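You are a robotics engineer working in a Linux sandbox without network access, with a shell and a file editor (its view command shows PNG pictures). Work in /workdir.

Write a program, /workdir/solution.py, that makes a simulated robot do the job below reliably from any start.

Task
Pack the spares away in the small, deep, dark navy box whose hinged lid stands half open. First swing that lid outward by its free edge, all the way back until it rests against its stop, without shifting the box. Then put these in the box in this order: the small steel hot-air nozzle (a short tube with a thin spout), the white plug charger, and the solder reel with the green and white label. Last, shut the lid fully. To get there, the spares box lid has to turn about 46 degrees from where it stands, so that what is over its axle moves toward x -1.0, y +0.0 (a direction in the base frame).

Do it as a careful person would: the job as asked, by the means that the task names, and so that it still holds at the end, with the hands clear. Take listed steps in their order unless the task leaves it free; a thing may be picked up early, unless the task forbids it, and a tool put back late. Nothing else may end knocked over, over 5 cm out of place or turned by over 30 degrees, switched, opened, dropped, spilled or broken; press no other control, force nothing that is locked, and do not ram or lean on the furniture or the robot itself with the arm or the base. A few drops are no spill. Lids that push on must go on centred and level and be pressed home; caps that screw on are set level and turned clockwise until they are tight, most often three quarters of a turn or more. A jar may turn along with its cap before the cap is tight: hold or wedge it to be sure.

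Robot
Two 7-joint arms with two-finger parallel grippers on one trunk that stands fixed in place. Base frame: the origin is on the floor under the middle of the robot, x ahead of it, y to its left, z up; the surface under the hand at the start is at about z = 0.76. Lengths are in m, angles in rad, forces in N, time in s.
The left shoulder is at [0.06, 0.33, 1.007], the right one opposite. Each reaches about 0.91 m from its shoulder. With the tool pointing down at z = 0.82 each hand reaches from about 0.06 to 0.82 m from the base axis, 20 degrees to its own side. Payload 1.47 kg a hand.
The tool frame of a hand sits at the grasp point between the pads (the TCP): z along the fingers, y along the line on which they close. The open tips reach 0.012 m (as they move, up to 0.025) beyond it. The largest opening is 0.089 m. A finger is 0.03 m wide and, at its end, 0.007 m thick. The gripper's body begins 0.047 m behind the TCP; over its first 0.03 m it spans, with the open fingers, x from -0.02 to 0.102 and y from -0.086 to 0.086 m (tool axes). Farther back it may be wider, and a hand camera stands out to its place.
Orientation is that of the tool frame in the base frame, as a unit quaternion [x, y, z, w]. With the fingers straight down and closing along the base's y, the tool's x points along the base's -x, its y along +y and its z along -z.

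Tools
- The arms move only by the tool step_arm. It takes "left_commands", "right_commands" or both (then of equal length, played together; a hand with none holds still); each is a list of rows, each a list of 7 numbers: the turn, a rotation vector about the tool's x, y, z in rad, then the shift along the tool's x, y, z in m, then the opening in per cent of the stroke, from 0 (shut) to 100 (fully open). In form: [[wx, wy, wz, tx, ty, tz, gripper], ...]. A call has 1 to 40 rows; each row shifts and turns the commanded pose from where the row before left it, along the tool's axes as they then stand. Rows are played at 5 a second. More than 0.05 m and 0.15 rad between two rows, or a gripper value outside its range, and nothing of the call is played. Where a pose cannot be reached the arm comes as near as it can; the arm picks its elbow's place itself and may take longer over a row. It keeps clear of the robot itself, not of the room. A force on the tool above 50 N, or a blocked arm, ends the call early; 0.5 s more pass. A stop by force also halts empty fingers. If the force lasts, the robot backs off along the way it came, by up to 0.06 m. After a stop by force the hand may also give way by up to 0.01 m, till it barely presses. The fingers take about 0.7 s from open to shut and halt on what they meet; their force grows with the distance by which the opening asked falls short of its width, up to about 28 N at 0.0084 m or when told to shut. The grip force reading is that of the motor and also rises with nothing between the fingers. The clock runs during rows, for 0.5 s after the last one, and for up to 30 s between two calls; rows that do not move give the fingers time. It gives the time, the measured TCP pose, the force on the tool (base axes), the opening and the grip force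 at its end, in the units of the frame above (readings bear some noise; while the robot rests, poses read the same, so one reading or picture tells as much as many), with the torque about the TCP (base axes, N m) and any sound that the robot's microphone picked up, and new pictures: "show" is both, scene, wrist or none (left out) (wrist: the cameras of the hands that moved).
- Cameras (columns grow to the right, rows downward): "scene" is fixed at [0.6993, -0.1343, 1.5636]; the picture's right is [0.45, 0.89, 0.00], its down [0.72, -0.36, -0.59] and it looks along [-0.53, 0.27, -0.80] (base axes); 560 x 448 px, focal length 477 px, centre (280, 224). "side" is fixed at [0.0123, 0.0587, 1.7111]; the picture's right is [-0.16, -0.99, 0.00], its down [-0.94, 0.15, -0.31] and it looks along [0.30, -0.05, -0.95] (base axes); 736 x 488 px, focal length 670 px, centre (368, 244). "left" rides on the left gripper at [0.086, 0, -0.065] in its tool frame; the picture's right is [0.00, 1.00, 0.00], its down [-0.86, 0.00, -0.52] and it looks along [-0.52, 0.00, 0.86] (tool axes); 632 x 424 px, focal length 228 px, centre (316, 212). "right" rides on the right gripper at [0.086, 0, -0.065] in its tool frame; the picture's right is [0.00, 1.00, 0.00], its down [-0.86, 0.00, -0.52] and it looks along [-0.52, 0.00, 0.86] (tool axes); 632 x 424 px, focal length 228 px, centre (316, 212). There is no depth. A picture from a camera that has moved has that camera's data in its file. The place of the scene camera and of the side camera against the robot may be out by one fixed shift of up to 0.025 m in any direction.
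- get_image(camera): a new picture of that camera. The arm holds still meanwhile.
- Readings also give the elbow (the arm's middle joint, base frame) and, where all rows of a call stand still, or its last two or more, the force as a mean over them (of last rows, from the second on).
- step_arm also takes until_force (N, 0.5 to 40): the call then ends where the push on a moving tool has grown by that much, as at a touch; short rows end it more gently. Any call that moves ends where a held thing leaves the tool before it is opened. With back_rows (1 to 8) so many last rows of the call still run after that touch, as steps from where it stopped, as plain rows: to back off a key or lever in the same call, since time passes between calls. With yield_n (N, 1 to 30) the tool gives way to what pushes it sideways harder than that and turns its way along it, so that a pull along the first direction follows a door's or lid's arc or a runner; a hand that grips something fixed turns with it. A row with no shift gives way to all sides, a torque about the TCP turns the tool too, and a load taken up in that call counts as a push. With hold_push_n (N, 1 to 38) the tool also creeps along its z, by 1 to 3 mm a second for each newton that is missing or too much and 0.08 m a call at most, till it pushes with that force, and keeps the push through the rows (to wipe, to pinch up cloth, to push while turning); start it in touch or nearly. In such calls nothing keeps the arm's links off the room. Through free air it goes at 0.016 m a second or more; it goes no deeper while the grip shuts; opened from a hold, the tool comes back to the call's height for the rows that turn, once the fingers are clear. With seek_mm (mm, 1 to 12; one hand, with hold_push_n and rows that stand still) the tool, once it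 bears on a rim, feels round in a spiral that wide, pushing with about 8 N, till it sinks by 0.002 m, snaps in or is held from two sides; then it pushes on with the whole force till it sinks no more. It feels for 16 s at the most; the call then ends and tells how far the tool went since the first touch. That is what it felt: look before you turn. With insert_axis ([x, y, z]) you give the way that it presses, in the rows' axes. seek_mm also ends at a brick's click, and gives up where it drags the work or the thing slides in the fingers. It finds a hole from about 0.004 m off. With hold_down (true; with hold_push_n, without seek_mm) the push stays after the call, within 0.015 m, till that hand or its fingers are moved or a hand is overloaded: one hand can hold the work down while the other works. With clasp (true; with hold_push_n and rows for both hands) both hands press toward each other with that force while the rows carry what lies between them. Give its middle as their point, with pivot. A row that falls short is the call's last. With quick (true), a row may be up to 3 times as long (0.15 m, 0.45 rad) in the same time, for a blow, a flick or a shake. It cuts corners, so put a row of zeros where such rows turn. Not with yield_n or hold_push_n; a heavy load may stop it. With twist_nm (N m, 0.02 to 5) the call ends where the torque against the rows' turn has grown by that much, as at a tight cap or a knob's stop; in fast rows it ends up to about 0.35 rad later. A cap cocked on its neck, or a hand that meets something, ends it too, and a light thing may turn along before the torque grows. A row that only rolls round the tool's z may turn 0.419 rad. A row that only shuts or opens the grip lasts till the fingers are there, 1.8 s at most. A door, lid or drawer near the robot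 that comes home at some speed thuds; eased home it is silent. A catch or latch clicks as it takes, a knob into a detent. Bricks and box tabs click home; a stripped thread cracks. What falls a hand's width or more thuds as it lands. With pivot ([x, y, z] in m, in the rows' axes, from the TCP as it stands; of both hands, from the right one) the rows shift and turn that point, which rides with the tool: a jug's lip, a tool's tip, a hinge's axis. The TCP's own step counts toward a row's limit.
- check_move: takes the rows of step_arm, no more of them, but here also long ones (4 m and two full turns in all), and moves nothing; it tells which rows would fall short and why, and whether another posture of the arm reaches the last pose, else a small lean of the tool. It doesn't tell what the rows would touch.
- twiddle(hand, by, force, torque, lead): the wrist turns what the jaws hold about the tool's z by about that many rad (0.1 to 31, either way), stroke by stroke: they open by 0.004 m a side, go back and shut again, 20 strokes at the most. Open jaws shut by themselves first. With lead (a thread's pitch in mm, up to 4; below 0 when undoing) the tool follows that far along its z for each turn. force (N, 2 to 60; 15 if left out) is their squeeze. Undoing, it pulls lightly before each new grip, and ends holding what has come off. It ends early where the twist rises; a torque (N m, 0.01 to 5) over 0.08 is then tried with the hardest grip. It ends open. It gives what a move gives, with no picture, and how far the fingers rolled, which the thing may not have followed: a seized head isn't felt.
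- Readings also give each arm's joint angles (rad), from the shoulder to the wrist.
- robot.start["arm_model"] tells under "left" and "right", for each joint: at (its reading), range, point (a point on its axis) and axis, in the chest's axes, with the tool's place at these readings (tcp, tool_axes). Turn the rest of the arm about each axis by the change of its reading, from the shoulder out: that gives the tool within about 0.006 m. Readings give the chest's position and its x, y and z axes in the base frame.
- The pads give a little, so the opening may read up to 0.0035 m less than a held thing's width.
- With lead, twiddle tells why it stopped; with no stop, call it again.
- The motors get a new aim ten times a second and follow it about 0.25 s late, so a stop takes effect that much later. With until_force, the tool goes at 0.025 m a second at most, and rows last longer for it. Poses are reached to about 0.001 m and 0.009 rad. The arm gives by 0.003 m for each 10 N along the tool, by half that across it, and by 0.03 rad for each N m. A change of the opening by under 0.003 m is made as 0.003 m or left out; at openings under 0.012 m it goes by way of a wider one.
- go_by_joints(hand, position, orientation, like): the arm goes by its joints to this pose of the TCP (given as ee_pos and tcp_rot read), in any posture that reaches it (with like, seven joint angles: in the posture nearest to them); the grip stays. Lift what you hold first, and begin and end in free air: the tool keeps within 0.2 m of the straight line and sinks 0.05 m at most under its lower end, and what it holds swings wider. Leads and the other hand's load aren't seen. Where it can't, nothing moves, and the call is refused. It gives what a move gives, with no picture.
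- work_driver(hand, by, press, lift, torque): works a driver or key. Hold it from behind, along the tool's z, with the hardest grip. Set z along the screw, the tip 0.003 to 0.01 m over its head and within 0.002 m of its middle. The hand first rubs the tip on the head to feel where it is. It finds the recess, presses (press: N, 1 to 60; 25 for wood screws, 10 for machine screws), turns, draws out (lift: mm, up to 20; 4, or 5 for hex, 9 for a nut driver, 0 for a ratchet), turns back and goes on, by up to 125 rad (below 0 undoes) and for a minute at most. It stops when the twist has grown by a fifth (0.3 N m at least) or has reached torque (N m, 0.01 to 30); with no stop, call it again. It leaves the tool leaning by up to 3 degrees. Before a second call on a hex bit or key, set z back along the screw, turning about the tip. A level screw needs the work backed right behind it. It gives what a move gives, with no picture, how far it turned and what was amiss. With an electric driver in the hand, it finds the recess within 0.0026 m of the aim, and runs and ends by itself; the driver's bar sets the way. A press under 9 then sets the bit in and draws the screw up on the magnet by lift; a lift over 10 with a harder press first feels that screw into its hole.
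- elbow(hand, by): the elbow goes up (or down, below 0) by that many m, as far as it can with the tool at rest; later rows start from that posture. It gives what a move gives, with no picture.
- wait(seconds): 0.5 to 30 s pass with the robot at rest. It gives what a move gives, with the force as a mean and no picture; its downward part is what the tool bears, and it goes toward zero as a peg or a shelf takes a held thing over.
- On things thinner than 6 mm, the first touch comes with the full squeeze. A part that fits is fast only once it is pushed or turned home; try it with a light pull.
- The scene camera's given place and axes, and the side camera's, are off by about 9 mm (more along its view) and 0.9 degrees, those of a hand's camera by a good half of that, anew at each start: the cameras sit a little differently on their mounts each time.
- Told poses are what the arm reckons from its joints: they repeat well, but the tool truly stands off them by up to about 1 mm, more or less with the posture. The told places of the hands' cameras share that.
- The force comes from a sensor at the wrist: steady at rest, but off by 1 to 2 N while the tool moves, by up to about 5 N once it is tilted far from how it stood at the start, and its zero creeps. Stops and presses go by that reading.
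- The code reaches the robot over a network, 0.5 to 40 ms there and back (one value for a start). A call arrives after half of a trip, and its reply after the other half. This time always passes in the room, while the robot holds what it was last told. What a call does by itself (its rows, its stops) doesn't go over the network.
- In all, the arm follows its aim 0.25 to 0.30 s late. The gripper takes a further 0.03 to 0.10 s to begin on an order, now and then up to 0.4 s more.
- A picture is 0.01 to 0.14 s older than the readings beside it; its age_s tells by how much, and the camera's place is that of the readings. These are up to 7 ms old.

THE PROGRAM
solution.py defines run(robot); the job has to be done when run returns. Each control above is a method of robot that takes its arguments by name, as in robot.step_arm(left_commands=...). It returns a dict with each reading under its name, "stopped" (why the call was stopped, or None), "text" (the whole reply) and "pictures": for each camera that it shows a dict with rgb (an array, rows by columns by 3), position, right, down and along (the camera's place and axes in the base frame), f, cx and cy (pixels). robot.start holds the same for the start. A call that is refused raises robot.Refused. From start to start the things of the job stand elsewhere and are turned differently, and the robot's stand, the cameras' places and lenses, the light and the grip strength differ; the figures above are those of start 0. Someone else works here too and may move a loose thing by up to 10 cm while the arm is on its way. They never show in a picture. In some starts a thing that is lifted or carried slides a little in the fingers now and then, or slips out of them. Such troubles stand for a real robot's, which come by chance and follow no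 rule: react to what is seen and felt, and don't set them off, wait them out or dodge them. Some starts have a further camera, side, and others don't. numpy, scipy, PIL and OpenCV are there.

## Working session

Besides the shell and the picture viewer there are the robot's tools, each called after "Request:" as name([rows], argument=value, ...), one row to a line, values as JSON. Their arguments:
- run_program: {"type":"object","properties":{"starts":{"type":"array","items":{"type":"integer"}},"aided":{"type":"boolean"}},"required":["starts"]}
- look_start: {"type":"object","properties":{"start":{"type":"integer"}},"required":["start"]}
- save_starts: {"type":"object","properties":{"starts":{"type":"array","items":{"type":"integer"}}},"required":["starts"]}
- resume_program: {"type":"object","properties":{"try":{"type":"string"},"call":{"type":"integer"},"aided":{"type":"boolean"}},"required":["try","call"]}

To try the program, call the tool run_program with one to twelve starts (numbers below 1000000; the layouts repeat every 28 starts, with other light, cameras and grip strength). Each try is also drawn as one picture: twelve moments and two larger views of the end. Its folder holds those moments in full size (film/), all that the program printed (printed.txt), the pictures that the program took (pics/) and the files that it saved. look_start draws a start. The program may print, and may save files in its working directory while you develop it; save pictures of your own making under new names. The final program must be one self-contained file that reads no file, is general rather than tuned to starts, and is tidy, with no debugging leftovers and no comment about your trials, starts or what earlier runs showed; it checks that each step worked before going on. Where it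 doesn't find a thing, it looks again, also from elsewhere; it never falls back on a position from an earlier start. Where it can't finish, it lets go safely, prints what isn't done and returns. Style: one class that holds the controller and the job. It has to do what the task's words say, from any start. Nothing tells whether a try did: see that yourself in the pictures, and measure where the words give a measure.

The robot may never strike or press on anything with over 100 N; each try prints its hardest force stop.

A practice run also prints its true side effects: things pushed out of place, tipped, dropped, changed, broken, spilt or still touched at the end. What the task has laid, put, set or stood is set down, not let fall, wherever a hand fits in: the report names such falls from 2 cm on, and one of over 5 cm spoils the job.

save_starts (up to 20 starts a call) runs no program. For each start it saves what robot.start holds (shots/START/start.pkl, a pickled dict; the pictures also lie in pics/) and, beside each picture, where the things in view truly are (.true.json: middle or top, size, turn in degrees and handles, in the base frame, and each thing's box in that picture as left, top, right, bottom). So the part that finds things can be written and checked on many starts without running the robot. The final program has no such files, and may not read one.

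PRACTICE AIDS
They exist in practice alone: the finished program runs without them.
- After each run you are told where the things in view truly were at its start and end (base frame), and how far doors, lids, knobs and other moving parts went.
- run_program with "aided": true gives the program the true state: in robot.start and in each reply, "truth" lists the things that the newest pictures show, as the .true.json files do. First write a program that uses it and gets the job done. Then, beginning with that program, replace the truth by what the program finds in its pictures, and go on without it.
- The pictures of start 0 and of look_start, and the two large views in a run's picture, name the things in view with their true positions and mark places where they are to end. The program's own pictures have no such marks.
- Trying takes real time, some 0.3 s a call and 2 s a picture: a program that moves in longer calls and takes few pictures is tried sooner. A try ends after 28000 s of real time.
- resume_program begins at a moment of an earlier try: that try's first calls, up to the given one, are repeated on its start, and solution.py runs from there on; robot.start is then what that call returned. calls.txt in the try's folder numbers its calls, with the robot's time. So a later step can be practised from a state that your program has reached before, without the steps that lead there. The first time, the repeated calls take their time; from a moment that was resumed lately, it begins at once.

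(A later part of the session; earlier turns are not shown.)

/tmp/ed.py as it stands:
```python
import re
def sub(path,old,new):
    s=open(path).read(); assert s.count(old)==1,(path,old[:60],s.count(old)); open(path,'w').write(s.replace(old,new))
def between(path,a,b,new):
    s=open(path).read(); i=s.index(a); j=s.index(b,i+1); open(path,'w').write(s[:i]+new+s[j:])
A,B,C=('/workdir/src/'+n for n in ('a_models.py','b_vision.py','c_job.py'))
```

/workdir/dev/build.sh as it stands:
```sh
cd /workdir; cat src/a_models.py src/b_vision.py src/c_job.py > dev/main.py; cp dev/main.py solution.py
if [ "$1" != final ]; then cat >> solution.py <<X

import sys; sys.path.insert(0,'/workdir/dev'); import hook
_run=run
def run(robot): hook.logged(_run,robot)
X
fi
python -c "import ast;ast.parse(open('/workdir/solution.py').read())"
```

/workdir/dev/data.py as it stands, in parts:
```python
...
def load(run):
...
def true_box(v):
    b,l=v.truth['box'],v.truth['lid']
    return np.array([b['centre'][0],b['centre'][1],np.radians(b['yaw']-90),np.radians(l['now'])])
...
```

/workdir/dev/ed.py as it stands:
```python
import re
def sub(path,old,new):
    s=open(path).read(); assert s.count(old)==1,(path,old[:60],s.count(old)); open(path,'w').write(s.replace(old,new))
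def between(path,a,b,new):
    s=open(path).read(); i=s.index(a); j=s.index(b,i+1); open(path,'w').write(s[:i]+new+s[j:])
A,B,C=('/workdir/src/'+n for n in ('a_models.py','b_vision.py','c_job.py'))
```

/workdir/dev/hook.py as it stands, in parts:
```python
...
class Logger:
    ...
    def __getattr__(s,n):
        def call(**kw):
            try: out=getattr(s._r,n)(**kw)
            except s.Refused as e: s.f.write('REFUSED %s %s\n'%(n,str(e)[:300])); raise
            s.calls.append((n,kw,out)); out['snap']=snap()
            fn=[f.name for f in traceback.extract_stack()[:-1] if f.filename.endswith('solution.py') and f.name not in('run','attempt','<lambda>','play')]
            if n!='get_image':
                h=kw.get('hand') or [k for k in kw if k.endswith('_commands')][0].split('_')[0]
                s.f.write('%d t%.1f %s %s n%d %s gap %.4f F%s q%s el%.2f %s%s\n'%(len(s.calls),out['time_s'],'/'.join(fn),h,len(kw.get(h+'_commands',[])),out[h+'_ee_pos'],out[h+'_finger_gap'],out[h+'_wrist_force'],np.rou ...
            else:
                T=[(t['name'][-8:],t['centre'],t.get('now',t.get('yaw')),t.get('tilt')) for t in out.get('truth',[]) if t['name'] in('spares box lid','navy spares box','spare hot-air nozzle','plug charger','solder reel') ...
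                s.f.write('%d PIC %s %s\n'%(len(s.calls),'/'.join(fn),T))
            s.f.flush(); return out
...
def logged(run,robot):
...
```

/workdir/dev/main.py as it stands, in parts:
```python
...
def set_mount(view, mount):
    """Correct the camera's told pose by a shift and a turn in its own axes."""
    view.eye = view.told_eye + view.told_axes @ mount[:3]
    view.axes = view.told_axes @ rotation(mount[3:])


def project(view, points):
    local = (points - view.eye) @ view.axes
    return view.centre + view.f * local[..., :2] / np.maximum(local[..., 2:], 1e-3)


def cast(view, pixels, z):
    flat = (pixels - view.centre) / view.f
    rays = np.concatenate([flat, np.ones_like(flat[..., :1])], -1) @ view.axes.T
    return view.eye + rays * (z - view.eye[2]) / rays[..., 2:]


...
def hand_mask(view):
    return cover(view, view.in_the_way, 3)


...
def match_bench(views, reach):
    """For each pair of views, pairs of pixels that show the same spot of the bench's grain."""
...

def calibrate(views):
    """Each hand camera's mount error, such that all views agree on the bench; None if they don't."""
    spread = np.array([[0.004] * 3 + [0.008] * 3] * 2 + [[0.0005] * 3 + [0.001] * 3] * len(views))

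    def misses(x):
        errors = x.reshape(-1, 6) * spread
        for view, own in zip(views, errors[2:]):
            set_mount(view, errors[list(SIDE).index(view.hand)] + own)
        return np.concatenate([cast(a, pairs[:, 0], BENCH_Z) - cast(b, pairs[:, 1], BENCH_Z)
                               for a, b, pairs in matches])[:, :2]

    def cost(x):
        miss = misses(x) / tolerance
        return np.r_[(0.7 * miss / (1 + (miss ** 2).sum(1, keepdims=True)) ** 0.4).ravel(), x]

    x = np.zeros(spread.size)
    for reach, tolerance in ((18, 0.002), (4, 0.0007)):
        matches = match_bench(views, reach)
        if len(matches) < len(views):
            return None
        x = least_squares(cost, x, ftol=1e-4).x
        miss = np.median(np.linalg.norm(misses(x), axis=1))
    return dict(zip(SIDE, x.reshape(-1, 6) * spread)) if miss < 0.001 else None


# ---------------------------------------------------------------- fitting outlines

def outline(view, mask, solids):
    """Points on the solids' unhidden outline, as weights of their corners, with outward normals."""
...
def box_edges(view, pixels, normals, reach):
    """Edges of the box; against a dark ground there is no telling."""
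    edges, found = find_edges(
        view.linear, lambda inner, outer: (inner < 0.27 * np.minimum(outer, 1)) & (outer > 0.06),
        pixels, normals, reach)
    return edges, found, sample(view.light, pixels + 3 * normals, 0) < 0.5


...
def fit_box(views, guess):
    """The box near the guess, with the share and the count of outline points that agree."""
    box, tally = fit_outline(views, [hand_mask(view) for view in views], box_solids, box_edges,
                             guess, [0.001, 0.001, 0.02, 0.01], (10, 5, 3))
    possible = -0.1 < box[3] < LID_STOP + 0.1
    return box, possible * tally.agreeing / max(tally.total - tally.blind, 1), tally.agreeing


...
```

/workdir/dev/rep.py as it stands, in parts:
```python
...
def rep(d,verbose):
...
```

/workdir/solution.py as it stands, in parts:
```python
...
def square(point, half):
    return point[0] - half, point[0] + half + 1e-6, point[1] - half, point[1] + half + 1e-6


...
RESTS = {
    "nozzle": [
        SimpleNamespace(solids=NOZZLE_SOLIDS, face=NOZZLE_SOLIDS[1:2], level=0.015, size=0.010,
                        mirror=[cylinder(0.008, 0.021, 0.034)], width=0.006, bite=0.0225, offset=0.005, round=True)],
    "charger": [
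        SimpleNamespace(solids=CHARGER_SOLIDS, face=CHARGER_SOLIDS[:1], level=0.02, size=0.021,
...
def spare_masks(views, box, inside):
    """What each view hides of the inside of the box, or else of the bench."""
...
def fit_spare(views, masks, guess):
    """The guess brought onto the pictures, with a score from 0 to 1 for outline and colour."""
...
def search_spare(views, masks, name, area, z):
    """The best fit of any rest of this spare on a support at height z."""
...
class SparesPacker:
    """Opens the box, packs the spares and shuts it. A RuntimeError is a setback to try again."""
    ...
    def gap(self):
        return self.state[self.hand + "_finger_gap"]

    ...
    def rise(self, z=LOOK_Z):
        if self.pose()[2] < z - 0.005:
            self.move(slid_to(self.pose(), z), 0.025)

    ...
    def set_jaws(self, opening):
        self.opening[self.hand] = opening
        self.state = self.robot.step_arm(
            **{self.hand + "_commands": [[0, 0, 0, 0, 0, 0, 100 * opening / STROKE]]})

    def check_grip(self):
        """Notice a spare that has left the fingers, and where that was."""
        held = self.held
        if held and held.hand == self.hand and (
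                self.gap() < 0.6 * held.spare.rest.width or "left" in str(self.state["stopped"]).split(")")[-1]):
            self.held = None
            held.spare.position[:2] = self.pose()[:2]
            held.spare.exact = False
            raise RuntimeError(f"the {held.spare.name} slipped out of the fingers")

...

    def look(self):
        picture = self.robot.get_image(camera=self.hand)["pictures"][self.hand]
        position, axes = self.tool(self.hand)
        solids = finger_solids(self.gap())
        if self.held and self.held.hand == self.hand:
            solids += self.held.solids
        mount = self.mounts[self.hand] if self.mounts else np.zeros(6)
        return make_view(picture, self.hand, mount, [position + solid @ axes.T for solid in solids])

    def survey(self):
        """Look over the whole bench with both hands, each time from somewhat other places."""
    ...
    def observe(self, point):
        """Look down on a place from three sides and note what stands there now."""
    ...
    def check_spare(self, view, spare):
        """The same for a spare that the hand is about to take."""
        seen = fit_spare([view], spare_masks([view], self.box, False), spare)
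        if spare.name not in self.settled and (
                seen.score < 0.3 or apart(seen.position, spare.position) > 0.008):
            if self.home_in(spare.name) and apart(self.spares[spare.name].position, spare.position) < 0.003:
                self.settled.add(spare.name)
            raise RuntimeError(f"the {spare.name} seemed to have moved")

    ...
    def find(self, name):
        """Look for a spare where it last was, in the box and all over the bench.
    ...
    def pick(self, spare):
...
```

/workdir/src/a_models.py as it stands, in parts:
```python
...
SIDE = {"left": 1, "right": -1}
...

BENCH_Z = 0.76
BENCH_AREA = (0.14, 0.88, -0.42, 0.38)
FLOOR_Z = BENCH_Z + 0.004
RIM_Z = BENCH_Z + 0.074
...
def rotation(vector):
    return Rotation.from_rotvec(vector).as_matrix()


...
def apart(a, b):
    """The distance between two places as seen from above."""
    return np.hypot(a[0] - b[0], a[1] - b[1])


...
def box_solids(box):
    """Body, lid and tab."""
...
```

```bash
cd /workdir; cat >> dev/data.py <<'X'
def ref_mounts(d,V=None):
    """mounts from bench grain of many views + true box edges"""
    cp=d+'/ref.pkl'
    if os.path.exists(cp): return pickle.load(open(cp,'rb'))
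    V=V or load(d); vs=V[:6]
    for h in M.SIDE:
        o=[v for v in V[6:] if v.hand==h and 'put_in' not in v.tag and 'shut' not in v.tag]
        vs+=[v for v in o if 'pick' in v.tag and v.tcp[2]>.9][:3]+[v for v in o if 'observe' in v.tag][:3]+[v for v in o if v.tcp[2]<.9][:2]
    m=pickle.load(open(d+'/mounts.pkl','rb')); x=np.r_[m['left'],m['right']]; sp=np.array(([.004]*3+[.008]*3)*2)
    def setm(x):
        for v in vs: M.set_mount(v,x[:6] if v.hand=='left' else x[6:])
    for reach in (8,4,3):
        setm(x); mt=M.match_bench(vs,max(reach,4)); E=[]
        for v in vs:
            sol=M.box_solids(true_box(v)); w,n=M.outline(v,M.hand_mask(v),sol); P=w@np.concatenate(sol); e,f,_=M.box_edges(v,M.project(v,P),n,reach)
            if v.tcp[2]>.9: E.append((v,P[f],n[f],e[f]))
        def cost(x):
            setm(x)
            a=np.concatenate([M.cast(p,q[:,0],.76)-M.cast(r,q[:,1],.76) for p,r,q in mt])[:,:2].ravel()/.001
            b=np.concatenate([((M.project(v,P)-e)*n).sum(1) for v,P,n,e in E])/.7
            return np.r_[a,b,x/sp*.5]
        x=M.least_squares(cost,x,loss='cauchy',x_scale=sp,ftol=1e-5).x
    out={'left':x[:6],'right':x[6:]}; pickle.dump(out,open(cp,'wb'))
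    for v in V: M.set_mount(v,m[v.hand])
    return out
def mount_err(m,r):
    """error (mm) of a point seen at typical places: camera-frame points at 0.15 and 0.3 m"""
    P=np.array([[0,-.03,.15],[0,-.1,.30],[.1,-.05,.3],[-.1,-.05,.3]]); e=[]
    a=(P-m[:3])@M.rotation(m[3:]); b=(P-r[:3])@M.rotation(r[3:])
    return 1e3*np.linalg.norm(a[:,:2]/a[:,2:]-b[:,:2]/b[:,2:],axis=1)*P[:,2]
X
cat > /tmp/a.py <<'X'
import sys,glob; sys.path.insert(0,'/workdir/dev')
from data import *
from multiprocessing import Pool
np.set_printoptions(precision=1,suppress=True,linewidth=150)
def f(d):
    V=load(d); r=ref_mounts(d,V); m=pickle.load(open(d+'/mounts.pkl','rb')); mt=M.match_bench(V[:6],4)
    return d[-7:]+' n%d '%sum(len(q) for _,_,q in mt)+' | '.join('%s %s'%(1e3*(m[h]-r[h]),mount_err(m[h],r[h])[:2]) for h in M.SIDE)
with Pool(2) as p:
    for o in p.map(f,sorted(glob.glob('/workdir/runs/013*'))): print(o)
X
time OMP_NUM_THREADS=1 python /tmp/a.py
```

```text
start10 n481 [ 0.5 -0.   1.7  0.  -1.1  1.2] [0.5 0.6] | [ 0.6  0.1  1.5  0.1 -0.9  1.4] [0.6 0.7]
start15 n574 [ 1.5  3.2 -0.7  2.5 -0.3 -2. ] [3.1 2.5] | [ 1.   4.9 -0.3  4.7 -0.8 -1.2] [4.1 3.3]
start16 n589 [-0.1 -0.1  0.1 -0.3  0.  -1. ] [0.2 0.2] | [ 0.2 -0.3  0.2 -0.5 -0.1  0.3] [0.2 0.2]
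start17 n460 [ 0.5  0.3 -0.7  0.6 -0.8  0.9] [0.4 0.4] | [-0.2  0.6 -1.3  1.4  0.6  0.9] [0.2 0.3]
start19 n436 [-0.3  0.4  0.9  0.6  0.1  0. ] [0.5 0.6] | [-0.4  0.8  0.7  1.2  0.8 -0. ] [0.8 0.6]
start20 n489 [ 1.7 -1.7 -2.6 -3.6 -3.   1.4] [2.2 1.7] | [-1.9  0.7 -4.7  2.   3.2  2.2] [1.3 1.6]
start21 n501 [ 0.5 -0.3  1.2 -0.8 -1.   2.2] [0.4 0.6] | [ 0.1 -0.4  0.9 -0.7 -0.2  2.6] [0.3 0.4]
start22 n539 [ 0.9  0.5  0.7  0.6 -2.3  3.8] [0.9 0.8] | [ 0.2 -0.7  0.3 -0.5 -0.5  5.2] [0.7 0.8]
start23 n584 [ 0.8  0.3 -1.2  1.  -1.3  1.1] [0.7 0.7] | [ 0.2 -0.8 -1.1 -1.6 -0.5  2.2] [0.8 0.7]
start24 n431 [-1.   0.2  2.4  0.3  1.1 -3.8] [1.  1.3] | [-1.5 -0.4  4.1 -1.8  3.1 -5.9] [1.2 1.8]
start25 n535 [-0.6  1.1  0.3  1.7  1.1  1.6] [0.9 0.6] | [ 0.2  0.2  0.2  0.7 -0.2  1. ] [0.2 0.2]
_start9 n482 [-0.9  0.5  0.8  0.7  1.3  0.3] [0.9 0.7] | [-0.5  0.   1.  -0.1  0.5  0.2] [0.5 0.5]
real	0m49.636s
user	1m31.120s
sys	0m3.942s
```

```bash
cd /workdir; cat > /tmp/a.py <<'X'
import sys,glob; sys.path.insert(0,'/workdir/dev')
from data import *
np.set_printoptions(precision=1,suppress=True,linewidth=150)
for d in ('013_start15','013_start20','013_start24','013_start16'):
    d='/workdir/runs/'+d; V=load(d)[:6]; r=ref_mounts(d)
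    for v in V: M.set_mount(v,r[v.hand])
    Z=[];X=[]
    for a,b,q in M.match_bench(V,12):
        m0=(M.cast(a,q[:,0],.76)-M.cast(b,q[:,1],.76))[:,:2]; m1=(M.cast(a,q[:,0],.75)-M.cast(b,q[:,1],.75))[:,:2]; g=m1-m0
        ok=np.linalg.norm(g,axis=1)>0.004
        Z+=list((10*(m0*g).sum(1)/(g*g).sum(1))[ok]); X+=list(M.cast(a,q[:,0],.76)[ok,0])
    print(d[-7:],np.histogram(Z,np.arange(-17,8,2))[0])
X
python /tmp/a.py
```

```text
start15 [  0   2 208 147  15   2   5  19 247  29   6   0]
start20 [ 33  67  89  47  18  23  28 118 190  55  15   3]
start24 [  2  11  64  27   6  16  36  49 224  78  28   2]
start16 [  1  35 151  60   5   0   2  30 412  65   9   1]
```

```bash
cd /workdir; cat > /tmp/e.py <<'X'
import sys; sys.path.insert(0,'/workdir/dev')
from ed import *
sub(A,'BENCH_Z = 0.76\n','BENCH_Z = 0.76\nTABLE_Z = 0.748\n')
between(B,'def calibrate','# ---------------------------------------------------------------- fitting outlines','''def match_misses(matches, snap):
    """How far the rays of each match pass each other, on the bench or on the table around it.

    Without snap a match may also lie between the two levels, though it is drawn to the bench.
    """
    high, low = (np.concatenate([cast(a, pairs[:, 0], z) - cast(b, pairs[:, 1], z)
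                                 for a, b, pairs in matches])[:, :2] for z in (BENCH_Z, TABLE_Z))
    step = low - high
    share = np.clip(-(high * step).sum(1) / (step ** 2).sum(1), 0, 1)[:, None]
    return high + step * (share.round() if snap else 0.85 * share)


def calibrate(views):
    """Each hand camera's mount error, such that all views agree on the bench; None if they don't."""
    spread = np.array([[0.004] * 3 + [0.008] * 3] * 2 + [[0.0005] * 3 + [0.001] * 3] * len(views))

    def misses(x):
        errors = x.reshape(-1, 6) * spread
        for view, own in zip(views, errors[2:]):
            set_mount(view, errors[list(SIDE).index(view.hand)] + own)
        return match_misses(matches, snap)

    def cost(x):
        miss = misses(x) / tolerance
        return np.r_[(0.7 * miss / (1 + (miss ** 2).sum(1, keepdims=True)) ** 0.4).ravel(), x]

    x = np.zeros(spread.size)
    for reach, tolerance, snap in ((20, 0.002, False), (11, 0.0007, True)):
        matches = match_bench(views, reach)
        if len(matches) < len(views):
            return None
        x = least_squares(cost, x, ftol=1e-4).x
        miss = np.median(np.linalg.norm(misses(x), axis=1))
    return dict(zip(SIDE, x.reshape(-1, 6) * spread)) if miss < 0.001 else None


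''')
sub('/workdir/dev/data.py',"a=np.concatenate([M.cast(p,q[:,0],.76)-M.cast(r,q[:,1],.76) for p,r,q in mt])[:,:2].ravel()/.001","a=M.match_misses(mt,True).ravel()/.001")
sub('/workdir/dev/data.py',"M.match_bench(vs,max(reach,4))","M.match_bench(vs,11)")
X
python /tmp/e.py; sh dev/build.sh; rm -f runs/*/mounts.pkl runs/*/ref.pkl
cat > /tmp/a.py <<'X'
import sys,glob; sys.path.insert(0,'/workdir/dev')
from data import *
from multiprocessing import Pool
np.set_printoptions(precision=1,suppress=True,linewidth=150)
def f(d):
    V=load(d); r=ref_mounts(d,V); m=pickle.load(open(d+'/mounts.pkl','rb')); mt=M.match_bench(V[:6],11)
    old=[c[2]['snap']['mounts'] for c in pickle.load(open(d+'/calls.pkl','rb'))[1]][-1]
    b=M.fit_box(V[:6],true_box(V[5]))
    return d[-2:],max(mount_err(m[h],r[h]).max() for h in M.SIDE),max(mount_err(old[h],r[h]).max() for h in M.SIDE),1e3*np.median(np.linalg.norm(M.match_misses(mt,True),axis=1)),1e3*M.apart(b[0],true_box(V[5])),b[1]
with Pool(2) as p: O=p.map(f,sorted(glob.glob('/workdir/runs/01[23]*')))
for k,n in enumerate(['start','new','old','resid','boxerr','share']): print(n,' '.join(o[k] if k==0 else '%.2f'%o[k] if k in (3,5) else '%.1f'%o[k] for o in O))
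X
time OMP_NUM_THREADS=1 python /tmp/a.py
```

```text
start t1 10 11 12 14 t3 t4 t5 t6 t7 t8 t9 10 15 16 17 19 20 21 22 23 24 25 t9
new 1.4 1.0 0.8 1.2 1.4 0.9 0.3 0.6 1.1 0.7 0.7 1.0 0.7 0.3 0.3 0.4 0.9 1.8 0.7 1.0 0.7 1.8 0.9 0.7
old 1.4 1.0 0.7 1.4 1.4 0.8 0.2 0.5 1.1 0.5 0.6 0.9 0.9 4.2 0.2 0.6 0.8 2.2 0.7 1.0 1.0 2.0 0.9 0.9
resid 0.61 0.52 0.57 0.78 0.84 1.07 0.54 0.46 0.49 0.82 1.00 1.18 0.57 0.55 0.64 0.73 0.65 1.28 0.68 0.90 1.26 1.00 0.70 1.23
boxerr 0.7 1.1 1.1 0.3 0.5 1.0 0.5 0.6 1.0 0.7 0.6 0.8 1.2 1.0 0.4 1.1 0.5 1.2 1.2 0.3 0.2 0.9 1.0 0.9
share 0.85 0.83 0.91 0.91 0.96 0.89 0.94 0.94 0.96 0.99 0.98 0.91 0.84 0.92 0.93 0.95 0.89 0.96 0.91 0.90 0.79 0.83 0.94 0.93
real	1m50.161s
user	3m17.857s
sys	0m5.859s
```

```bash
cd /workdir; sed -i 's/if miss < 0.001 else None/if miss < 0.0015 else None/' src/b_vision.py; cat > /tmp/a.py <<'X'
import sys,glob,pickle,numpy as np
from scipy.spatial.transform import Rotation as R
o=[]
for d in sorted(glob.glob('/workdir/runs/01[23]*')):
    s,c=pickle.load(open(d+'/calls.pkl','rb')); o.append('%.2f'%np.mean([list(r['pictures'].values())[0]['age_s'] for n,k,r in c if n=='get_image']))
print(' '.join(o))
def show(d,a,b,name):
    s,c=pickle.load(open('/workdir/runs/'+d+'/calls.pkl','rb')); L={int(l.split()[0]):l for l in open('/workdir/runs/'+d+'/trace.txt') if l[0].isdigit()}; last=None
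    for i in range(a,b+1):
        n,k,r=c[i-1]
        if n=='get_image':
            t=[(x['centre'],x.get('yaw'),x.get('tilt')) for x in r.get('truth',[]) if name in x['name']]
            if t!=last: print('  ',i,t)
            last=t
        elif 'observe' not in L[i]: print(' '.join(L[i].split()[:11]).replace('pack/',''),'G',r[L[i].split()[3]+'_gripper_force'])
show('013_start17',28,38,'nozzle'); show('013_start20',108,120,'reel'); show('013_start23',72,79,'charger');show('013_start23',90,96,'charger')
X
python /tmp/a.py
```

```text
0.12 0.03 0.04 0.03 0.04 0.13 0.03 0.04 0.09 0.10 0.08 0.04 0.03 0.03 0.04 0.04 0.03 0.10 0.04 0.03 0.11 0.09 0.04 0.04
28 t52.6 pick/move right n3 [0.2873, 0.1168, 0.9606] gap 0.0300 F[0.0, G 0.1
   29 [([0.29, 0.12, 0.777], -126.0, 0)]
30 t54.0 pick/move right n4 [0.2867, 0.1168, 0.8466] gap 0.0300 F[0.1, G 0.1
   31 [([0.292, 0.109, 0.777], -127.0, 0)]
32 t56.2 pick/move right n8 [0.2861, 0.1173, 0.807] gap 0.0300 F[-0.3, G 0.0
33 t57.3 pick/set_jaws right n1 [0.2861, 0.1172, 0.808] gap 0.0000 F[-0.1, G 16.5
34 t58.5 pick/set_jaws right n1 [0.2861, 0.1172, 0.808] gap 0.0300 F[0.1, G 0.2
   38 [([0.305, 0.039, 0.777], -126.0, 0)]
108 t197.8 pick/move right n5 [0.2703, -0.1404, 0.8285] gap 0.0689 F[0.0, G 0.2
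   109 [([0.275, -0.141, 0.772], -172.0, 0)]
110 t200.3 pick/move right n9 [0.2709, -0.1401, 0.7888] gap 0.0689 F[0.3, G 0.0
111 t202.1 pick/set_jaws right n1 [0.2714, -0.1397, 0.789] gap 0.0461 F[-0.1, G 27.4
112 t204.6 put_in_box/carry/rise/move right n7 [0.2715, -0.1397, 0.9591] gap 0.0000 F[0.4, G 6.4
   115 [([0.246, -0.148, 0.772], 160.0, 0)]
120 t219.6 pick/use/park/fly right n0 [0.3395, -0.4808, 1.12] gap 0.0000 F[0.1, G 22.3
   72 [([0.388, 0.201, 0.772], -17.0, 0)]
73 t126.4 pick/move right n8 [0.3746, 0.2041, 0.7956] gap 0.0600 F[-0.6, G 0.0
74 t128.1 pick/set_jaws right n1 [0.3746, 0.2045, 0.7961] gap 0.0360 F[-0.4, G 27.5
75 t130.2 put_in_box/carry/rise/move right n9 [0.3747, 0.2045, 0.8882] gap 0.0000 F[-0.2, G 22.6
   79 [([0.396, 0.196, 0.772], -10.0, 0)]
90 t156.8 pick/move right n9 [0.3828, 0.1974, 0.7951] gap 0.0600 F[-0.8, G 0.0
91 t158.5 pick/set_jaws right n1 [0.3827, 0.1973, 0.7951] gap 0.0360 F[-0.6, G 28.5
92 t161.7 put_in_box/carry/rise/move right n9 [0.3825, 0.1983, 1.0016] gap 0.0000 F[-0.2, G 21.5
   96 [([0.41, 0.193, 0.772], -60.0, 0)]
```

```bash
cd /workdir
cat > /tmp/e.py <<'X'
import sys; sys.path.insert(0,'/workdir/dev')
from ed import *
sub(C,'''self.gap() < 0.6 * held.spare.rest.width or "left" in str(self.state["stopped"]).split(")")[-1]):''','''self.gap() < 0.6 * held.spare.rest.width
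                or "left the tool" in str(self.state["stopped"])):''')
sub(C,'''    def look(self):
''','''    def look(self):
        self.state = self.robot.wait(seconds=0.5)
''')
sub(C,'''        seen = fit_spare([view], spare_masks([view], self.box, False), spare)
        if spare.name''','''        masks = spare_masks([view], self.box, False)
        seen = max(fit_spare([view], masks, spare),
                   search_spare([view], masks, spare.name, square(spare.position, 0.03), BENCH_Z),
                   key=lambda fit: fit.score)
        if spare.name''')
sub(C,"apart(seen.position, spare.position) > 0.008","apart(seen.position, spare.position) > 0.007")
sub('/workdir/dev/hook.py',"            if n!='get_image':\n","            if n=='wait': s.f.write('%d t%.1f %s\\n'%(len(s.calls),out['time_s'],'/'.join(fn)+'/wait'))\n            elif n!='get_image':\n")
sub('/workdir/dev/rep.py',"        if n!='get_image':","        if n=='wait': state=o; continue\n        if n!='get_image':")
X
python /tmp/e.py
cat > dev/exp.sh <<'X'
# builds solution.py = main + experiment file (defines run2(robot)) + hook
cd /workdir; sh dev/build.sh final; cat $1 >> solution.py; cat >> solution.py <<Y

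import sys; sys.path.insert(0,'/workdir/dev'); import hook
def run(robot): hook.logged(run2,robot)
Y
X
cat > dev/x_drop.py <<'X'

NMS={'nozzle':'spare hot-air nozzle','charger':'plug charger','reel':'solder reel'}
def tru(P,name):
    r=P.robot.get_image(camera=P.hand)
    t=[x for x in r.get('truth',[]) if x['name']==NMS[name]]
    return t[0] if t else None
def run2(robot):
    P=SparesPacker(robot); P.survey(); out=[]
    for name in RESTS:
        for k in range(4):
            try:
                sp=P.find(name); P.pick(sp); P.handled.clear(); P.rise([.96,.90,1.0,.93][k]); P.held=None; P.set_jaws(P.gap()+0.012); robot.wait(seconds=2); P.rise()
                t=tru(P,name)
                if not t: out.append(name+' lost'); break
                out.append('%s t%s z%.3f d%.0f'%(name[0],t.get('tilt'),t['centre'][2],1e3*apart(t['centre'],sp.position)))
                P.observe(np.array(t['centre']))
                if t.get('tilt',0)>10: P.spares[name].position=np.array([*t['centre'][:2],.76]); P.packed[name]=0; break
            except RuntimeError as e: out.append(str(e)[:30])
    print(' | '.join(out[:7])); print(' | '.join(out[7:]))
X
sh dev/exp.sh dev/x_drop.py
```

```text
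(no output)
```

Request:
run_program(starts=[6,7,13,25], aided=true)

```text
start 6: the program crashed; ended at 122 s after 75 calls; force stops 0; side effects: none; picture: runs/014_start6/film.png
truly, at the start (base frame, m): spares box lid middle [0.384, -0.086, 0.877], turned to 53.8 degrees (shut 0.0, open 100.0); spare hot-air nozzle middle [0.28, 0.175, 0.777], turned 45.0 degrees; navy spares box middle [0.406, -0.083, 0.797], turned 98.0 degrees; plug charger middle [0.502, 0.167, 0.772], turned 157.0 degrees; solder reel middle [0.293, -0.015, 0.772], turned 142.0 degrees; soldering station plug middle [0.59, -0.242, 0.91], turned 0.0 degrees; soldering station cord middle [0.571, -0.279, 0.795]; orange keypad flex middle [0.586, 0.159, 0.753], turned 162.0 degrees; opened phone housing middle [0.59, 0.18, 0.753], turned 170.0 degrees; soldering station middle [0.566, -0.405, 0.802], turned 90.0 degrees
truly, at the end (base frame, m): spares box lid middle [0.384, -0.086, 0.877], turned to 53.8 degrees (shut 0.0, open 100.0); spare hot-air nozzle middle [0.28, 0.175, 0.777], turned 45.0 degrees; navy spares box middle [0.406, -0.083, 0.797], turned 98.0 degrees; plug charger middle [0.502, 0.167, 0.772], turned 157.0 degrees; solder reel middle [0.293, -0.015, 0.772], turned 142.0 degrees; orange keypad flex middle [0.586, 0.159, 0.753], turned 162.0 degrees; opened phone housing middle [0.59, 0.18, 0.753], turned 170.0 degrees; soldering station middle [0.566, -0.405, 0.802], turned 90.0 degrees; soldering station plug middle [0.59, -0.242, 0.91], turned 0.0 degrees; soldering station cord middle [0.571, -0.279, 0.795]
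truly, parts that move: spares box lid turns from 0 (shut) to 100 (open) degrees: 53.8 at the start, 53.8 to 53.8 on the way, 53.8 at the end; tool case lid turns from 0 (shut) to 105 (open) degrees: -0 at the start, -0 to -0 on the way, -0 at the end; iron power switch turns from -12 (shut) to 12 (open) degrees: -12 at the start, -12 to -12 on the way, -12 at the end; side cutters arm turns from 0 (shut) to 26 (open) degrees: -0 at the start, -0 to -0 on the way, -0 at the end; iron temperature knob turns from 0 (shut) to 270 (open) degrees: 0 at the start, 0 to 0 on the way, 0 at the end
Traceback (most recent call last):
  File "solution.py", line 1278, in run
    def run(robot): hook.logged(run2,robot)
                    ~~~~~~~~~~~^^^^^^^^^^^^
  File "/workdir/dev/hook.py", line 35, in logged
    try: run(L)
         ~~~^^^
  File "solution.py", line 1268, in run2
    sp=P.find(name); P.pick(sp); P.handled.clear(); P.rise([.96,.90,1.0,.93][k]); P.held=None; P.set_jaws(P.gap()+0.012); robot.wait(seconds=2); P.rise()
                     ~~~~~~^^^^
  File "solution.py", line 1193, in pick
    hand, (above, pose, *_), grip = self.plan_pick(spare)
                                    ~~~~~~~~~~~~~~^^^^^^^
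  File "solution.py", line 969, in plan_pick
    slots[hold] = self.slots(spare, held_solids(spare, *hold))[:3]
                  ~~~~~~~~~~^^^^^^^^^^^^^^^^^^^^^^^^^^^^^^^^^^
  File "solution.py", line 941, in slots
    support, wishes, pull = FLOOR_Z + 0.024, [self.packed["charger"]], 0.8
                                              ~~~~~~~~~~~^^^^^^^^^^^
KeyError: 'charger'

start 7: the program crashed; ended at 124 s after 76 calls; force stops 0; side effects: none; picture: runs/014_start7/film.png
truly, at the start (base frame, m): spares box lid middle [0.387, 0.048, 0.877], turned to 53.8 degrees (shut 0.0, open 100.0); spare hot-air nozzle middle [0.402, 0.222, 0.777], turned 21.0 degrees; navy spares box middle [0.37, 0.033, 0.797], turned -48.0 degrees; plug charger middle [0.501, -0.049, 0.772], turned 69.0 degrees; solder reel middle [0.263, -0.121, 0.772], turned -60.0 degrees; soldering station plug middle [0.59, -0.242, 0.91], turned 0.0 degrees; opened phone housing middle [0.59, 0.18, 0.753], turned 170.0 degrees; orange keypad flex middle [0.586, 0.158, 0.753], turned 162.0 degrees; soldering station cord middle [0.571, -0.279, 0.795]
truly, at the end (base frame, m): spares box lid middle [0.387, 0.048, 0.877], turned to 53.8 degrees (shut 0.0, open 100.0); spare hot-air nozzle middle [0.402, 0.222, 0.777], turned 21.0 degrees; navy spares box middle [0.37, 0.033, 0.797], turned -48.0 degrees; plug charger middle [0.501, -0.049, 0.772], turned 69.0 degrees; solder reel middle [0.263, -0.121, 0.772], turned -60.0 degrees; soldering station plug middle [0.59, -0.242, 0.91], turned 0.0 degrees; soldering station cord middle [0.571, -0.279, 0.795]; orange keypad flex middle [0.586, 0.158, 0.753], turned 162.0 degrees; opened phone housing middle [0.59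, 0.18, 0.753], turned 170.0 degrees; tool case lid middle [0.806, -0.103, 0.778], turned to -0.0 degrees (shut 0.0, open 105.0); blue tool case middle [0.805, -0.103, 0.761], turned 79.0 degrees; soldering station middle [0.566, -0.405, 0.802], turned 90.0 degrees
truly, parts that move: spares box lid turns from 0 (shut) to 100 (open) degrees: 53.8 at the start, 53.8 to 53.8 on the way, 53.8 at the end; tool case lid turns from 0 (shut) to 105 (open) degrees: -0 at the start, -0 to -0 on the way, -0 at the end; iron power switch turns from -12 (shut) to 12 (open) degrees: -12 at the start, -12 to -12 on the way, -12 at the end; iron temperature knob turns from 0 (shut) to 270 (open) degrees: 0 at the start, 0 to 0 on the way, 0 at the end
Traceback (most recent call last):
  File "solution.py", line 1278, in run
    def run(robot): hook.logged(run2,robot)
                    ~~~~~~~~~~~^^^^^^^^^^^^
  File "/workdir/dev/hook.py", line 35, in logged
    try: run(L)
         ~~~^^^
  File "solution.py", line 1268, in run2
    sp=P.find(name); P.pick(sp); P.handled.clear(); P.rise([.96,.90,1.0,.93][k]); P.held=None; P.set_jaws(P.gap()+0.012); robot.wait(seconds=2); P.rise()
                     ~~~~~~^^^^
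  File "solution.py", line 1193, in pick
    hand, (above, pose, *_), grip = self.plan_pick(spare)
                                    ~~~~~~~~~~~~~~^^^^^^^
  File "solution.py", line 969, in plan_pick
    slots[hold] = self.slots(spare, held_solids(spare, *hold))[:3]
                  ~~~~~~~~~~^^^^^^^^^^^^^^^^^^^^^^^^^^^^^^^^^^
  File "solution.py", line 941, in slots
    support, wishes, pull = FLOOR_Z + 0.024, [self.packed["charger"]], 0.8
                                              ~~~~~~~~~~~^^^^^^^^^^^
KeyError: 'charger'

start 13: the program crashed; ended at 121 s after 75 calls; force stops 0; side effects: none; picture: runs/014_start13/film.png
truly, at the start (base frame, m): spares box lid middle [0.617, 0.042, 0.877], turned to 53.8 degrees (shut 0.0, open 100.0); spare hot-air nozzle middle [0.494, 0.21, 0.777], turned -105.0 degrees; navy spares box middle [0.634, 0.027, 0.797], turned 49.0 degrees; plug charger middle [0.701, 0.228, 0.772], turned 39.0 degrees; solder reel middle [0.701, -0.204, 0.772], turned 103.0 degrees
truly, at the end (base frame, m): spares box lid middle [0.617, 0.042, 0.877], turned to 53.8 degrees (shut 0.0, open 100.0); spare hot-air nozzle middle [0.494, 0.21, 0.777], turned -105.0 degrees; navy spares box middle [0.634, 0.027, 0.797], turned 49.0 degrees; plug charger middle [0.701, 0.228, 0.772], turned 39.0 degrees; solder reel middle [0.701, -0.204, 0.772], turned 103.0 degrees; opened phone housing middle [0.79, 0.18, 0.753], turned 170.0 degrees; orange keypad flex middle [0.786, 0.159, 0.753], turned 162.0 degrees
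truly, parts that move: spares box lid turns from 0 (shut) to 100 (open) degrees: 53.8 at the start, 53.8 to 53.8 on the way, 53.8 at the end
Traceback (most recent call last):
  File "solution.py", line 1278, in run
    def run(robot): hook.logged(run2,robot)
                    ~~~~~~~~~~~^^^^^^^^^^^^
  File "/workdir/dev/hook.py", line 35, in logged
    try: run(L)
         ~~~^^^
  File "solution.py", line 1268, in run2
    sp=P.find(name); P.pick(sp); P.handled.clear(); P.rise([.96,.90,1.0,.93][k]); P.held=None; P.set_jaws(P.gap()+0.012); robot.wait(seconds=2); P.rise()
                     ~~~~~~^^^^
  File "solution.py", line 1193, in pick
    hand, (above, pose, *_), grip = self.plan_pick(spare)
                                    ~~~~~~~~~~~~~~^^^^^^^
  File "solution.py", line 969, in plan_pick
    slots[hold] = self.slots(spare, held_solids(spare, *hold))[:3]
                  ~~~~~~~~~~^^^^^^^^^^^^^^^^^^^^^^^^^^^^^^^^^^
  File "solution.py", line 941, in slots
    support, wishes, pull = FLOOR_Z + 0.024, [self.packed["charger"]], 0.8
                                              ~~~~~~~~~~~^^^^^^^^^^^
KeyError: 'charger'

start 25: the program crashed; ended at 123 s after 75 calls; force stops 0; side effects: none; picture: runs/014_start25/film.png
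truly, at the start (base frame, m): spares box lid middle [0.406, -0.02, 0.877], turned to 53.8 degrees (shut 0.0, open 100.0); spare hot-air nozzle middle [0.436, 0.195, 0.777], turned -6.0 degrees; navy spares box middle [0.417, -0.04, 0.797], turned 29.0 degrees; plug charger middle [0.501, 0.146, 0.772], turned -96.0 degrees; solder reel middle [0.496, -0.15, 0.772], turned -168.0 degrees; soldering station plug middle [0.64, -0.242, 0.91], turned 0.0 degrees; soldering station cord middle [0.621, -0.279, 0.795]; soldering station middle [0.616, -0.405, 0.802], turned 90.0 degrees
truly, at the end (base frame, m): spares box lid middle [0.406, -0.02, 0.877], turned to 53.8 degrees (shut 0.0, open 100.0); spare hot-air nozzle middle [0.436, 0.195, 0.777], turned -6.0 degrees; navy spares box middle [0.417, -0.04, 0.797], turned 29.0 degrees; plug charger middle [0.501, 0.146, 0.772], turned -96.0 degrees; solder reel middle [0.496, -0.15, 0.772], turned -168.0 degrees; orange keypad flex middle [0.636, 0.159, 0.753], turned 162.0 degrees; opened phone housing middle [0.64, 0.18, 0.753], turned 170.0 degrees; soldering station middle [0.616, -0.405, 0.802], turned 90.0 degrees; soldering station plug middle [0.64, -0.242, 0.91], turned 0.0 degrees
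truly, parts that move: spares box lid turns from 0 (shut) to 100 (open) degrees: 53.8 at the start, 53.8 to 53.8 on the way, 53.8 at the end; tool case lid turns from 0 (shut) to 105 (open) degrees: -0 at the start, -0 to -0 on the way, -0 at the end; iron power switch turns from -12 (shut) to 12 (open) degrees: -12 at the start, -12 to -12 on the way, -12 at the end
Traceback (most recent call last):
  File "solution.py", line 1278, in run
    def run(robot): hook.logged(run2,robot)
                    ~~~~~~~~~~~^^^^^^^^^^^^
  File "/workdir/dev/hook.py", line 35, in logged
    try: run(L)
         ~~~^^^
  File "solution.py", line 1268, in run2
    sp=P.find(name); P.pick(sp); P.handled.clear(); P.rise([.96,.90,1.0,.93][k]); P.held=None; P.set_jaws(P.gap()+0.012); robot.wait(seconds=2); P.rise()
                     ~~~~~~^^^^
  File "solution.py", line 1193, in pick
    hand, (above, pose, *_), grip = self.plan_pick(spare)
                                    ~~~~~~~~~~~~~~^^^^^^^
  File "solution.py", line 969, in plan_pick
    slots[hold] = self.slots(spare, held_solids(spare, *hold))[:3]
                  ~~~~~~~~~~^^^^^^^^^^^^^^^^^^^^^^^^^^^^^^^^^^
  File "solution.py", line 941, in slots
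    support, wishes, pull = FLOOR_Z + 0.024, [self.packed["charger"]], 0.8
                                              ~~~~~~~~~~~^^^^^^^^^^^
KeyError: 'charger'
```

```bash
cd /workdir; ls runs | tail -20; wc -l src/*.py; cat dev/x_drop.py
```

```text
012_start6
012_start7
012_start8
012_start9
013_start10
013_start15
013_start16
013_start17
013_start19
013_start20
013_start21
013_start22
013_start23
013_start24
013_start25
013_start9
014_start13
014_start25
014_start6
014_start7
  225 src/a_models.py
  383 src/b_vision.py
  648 src/c_job.py
 1256 total

NMS={'nozzle':'spare hot-air nozzle','charger':'plug charger','reel':'solder reel'}
def tru(P,name):
    r=P.robot.get_image(camera=P.hand)
    t=[x for x in r.get('truth',[]) if x['name']==NMS[name]]
    return t[0] if t else None
def run2(robot):
    P=SparesPacker(robot); P.survey(); out=[]
    for name in RESTS:
        for k in range(4):
            try:
                sp=P.find(name); P.pick(sp); P.handled.clear(); P.rise([.96,.90,1.0,.93][k]); P.held=None; P.set_jaws(P.gap()+0.012); robot.wait(seconds=2); P.rise()
                t=tru(P,name)
                if not t: out.append(name+' lost'); break
                out.append('%s t%s z%.3f d%.0f'%(name[0],t.get('tilt'),t['centre'][2],1e3*apart(t['centre'],sp.position)))
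                P.observe(np.array(t['centre']))
                if t.get('tilt',0)>10: P.spares[name].position=np.array([*t['centre'][:2],.76]); P.packed[name]=0; break
            except RuntimeError as e: out.append(str(e)[:30])
    print(' | '.join(out[:7])); print(' | '.join(out[7:]))
```

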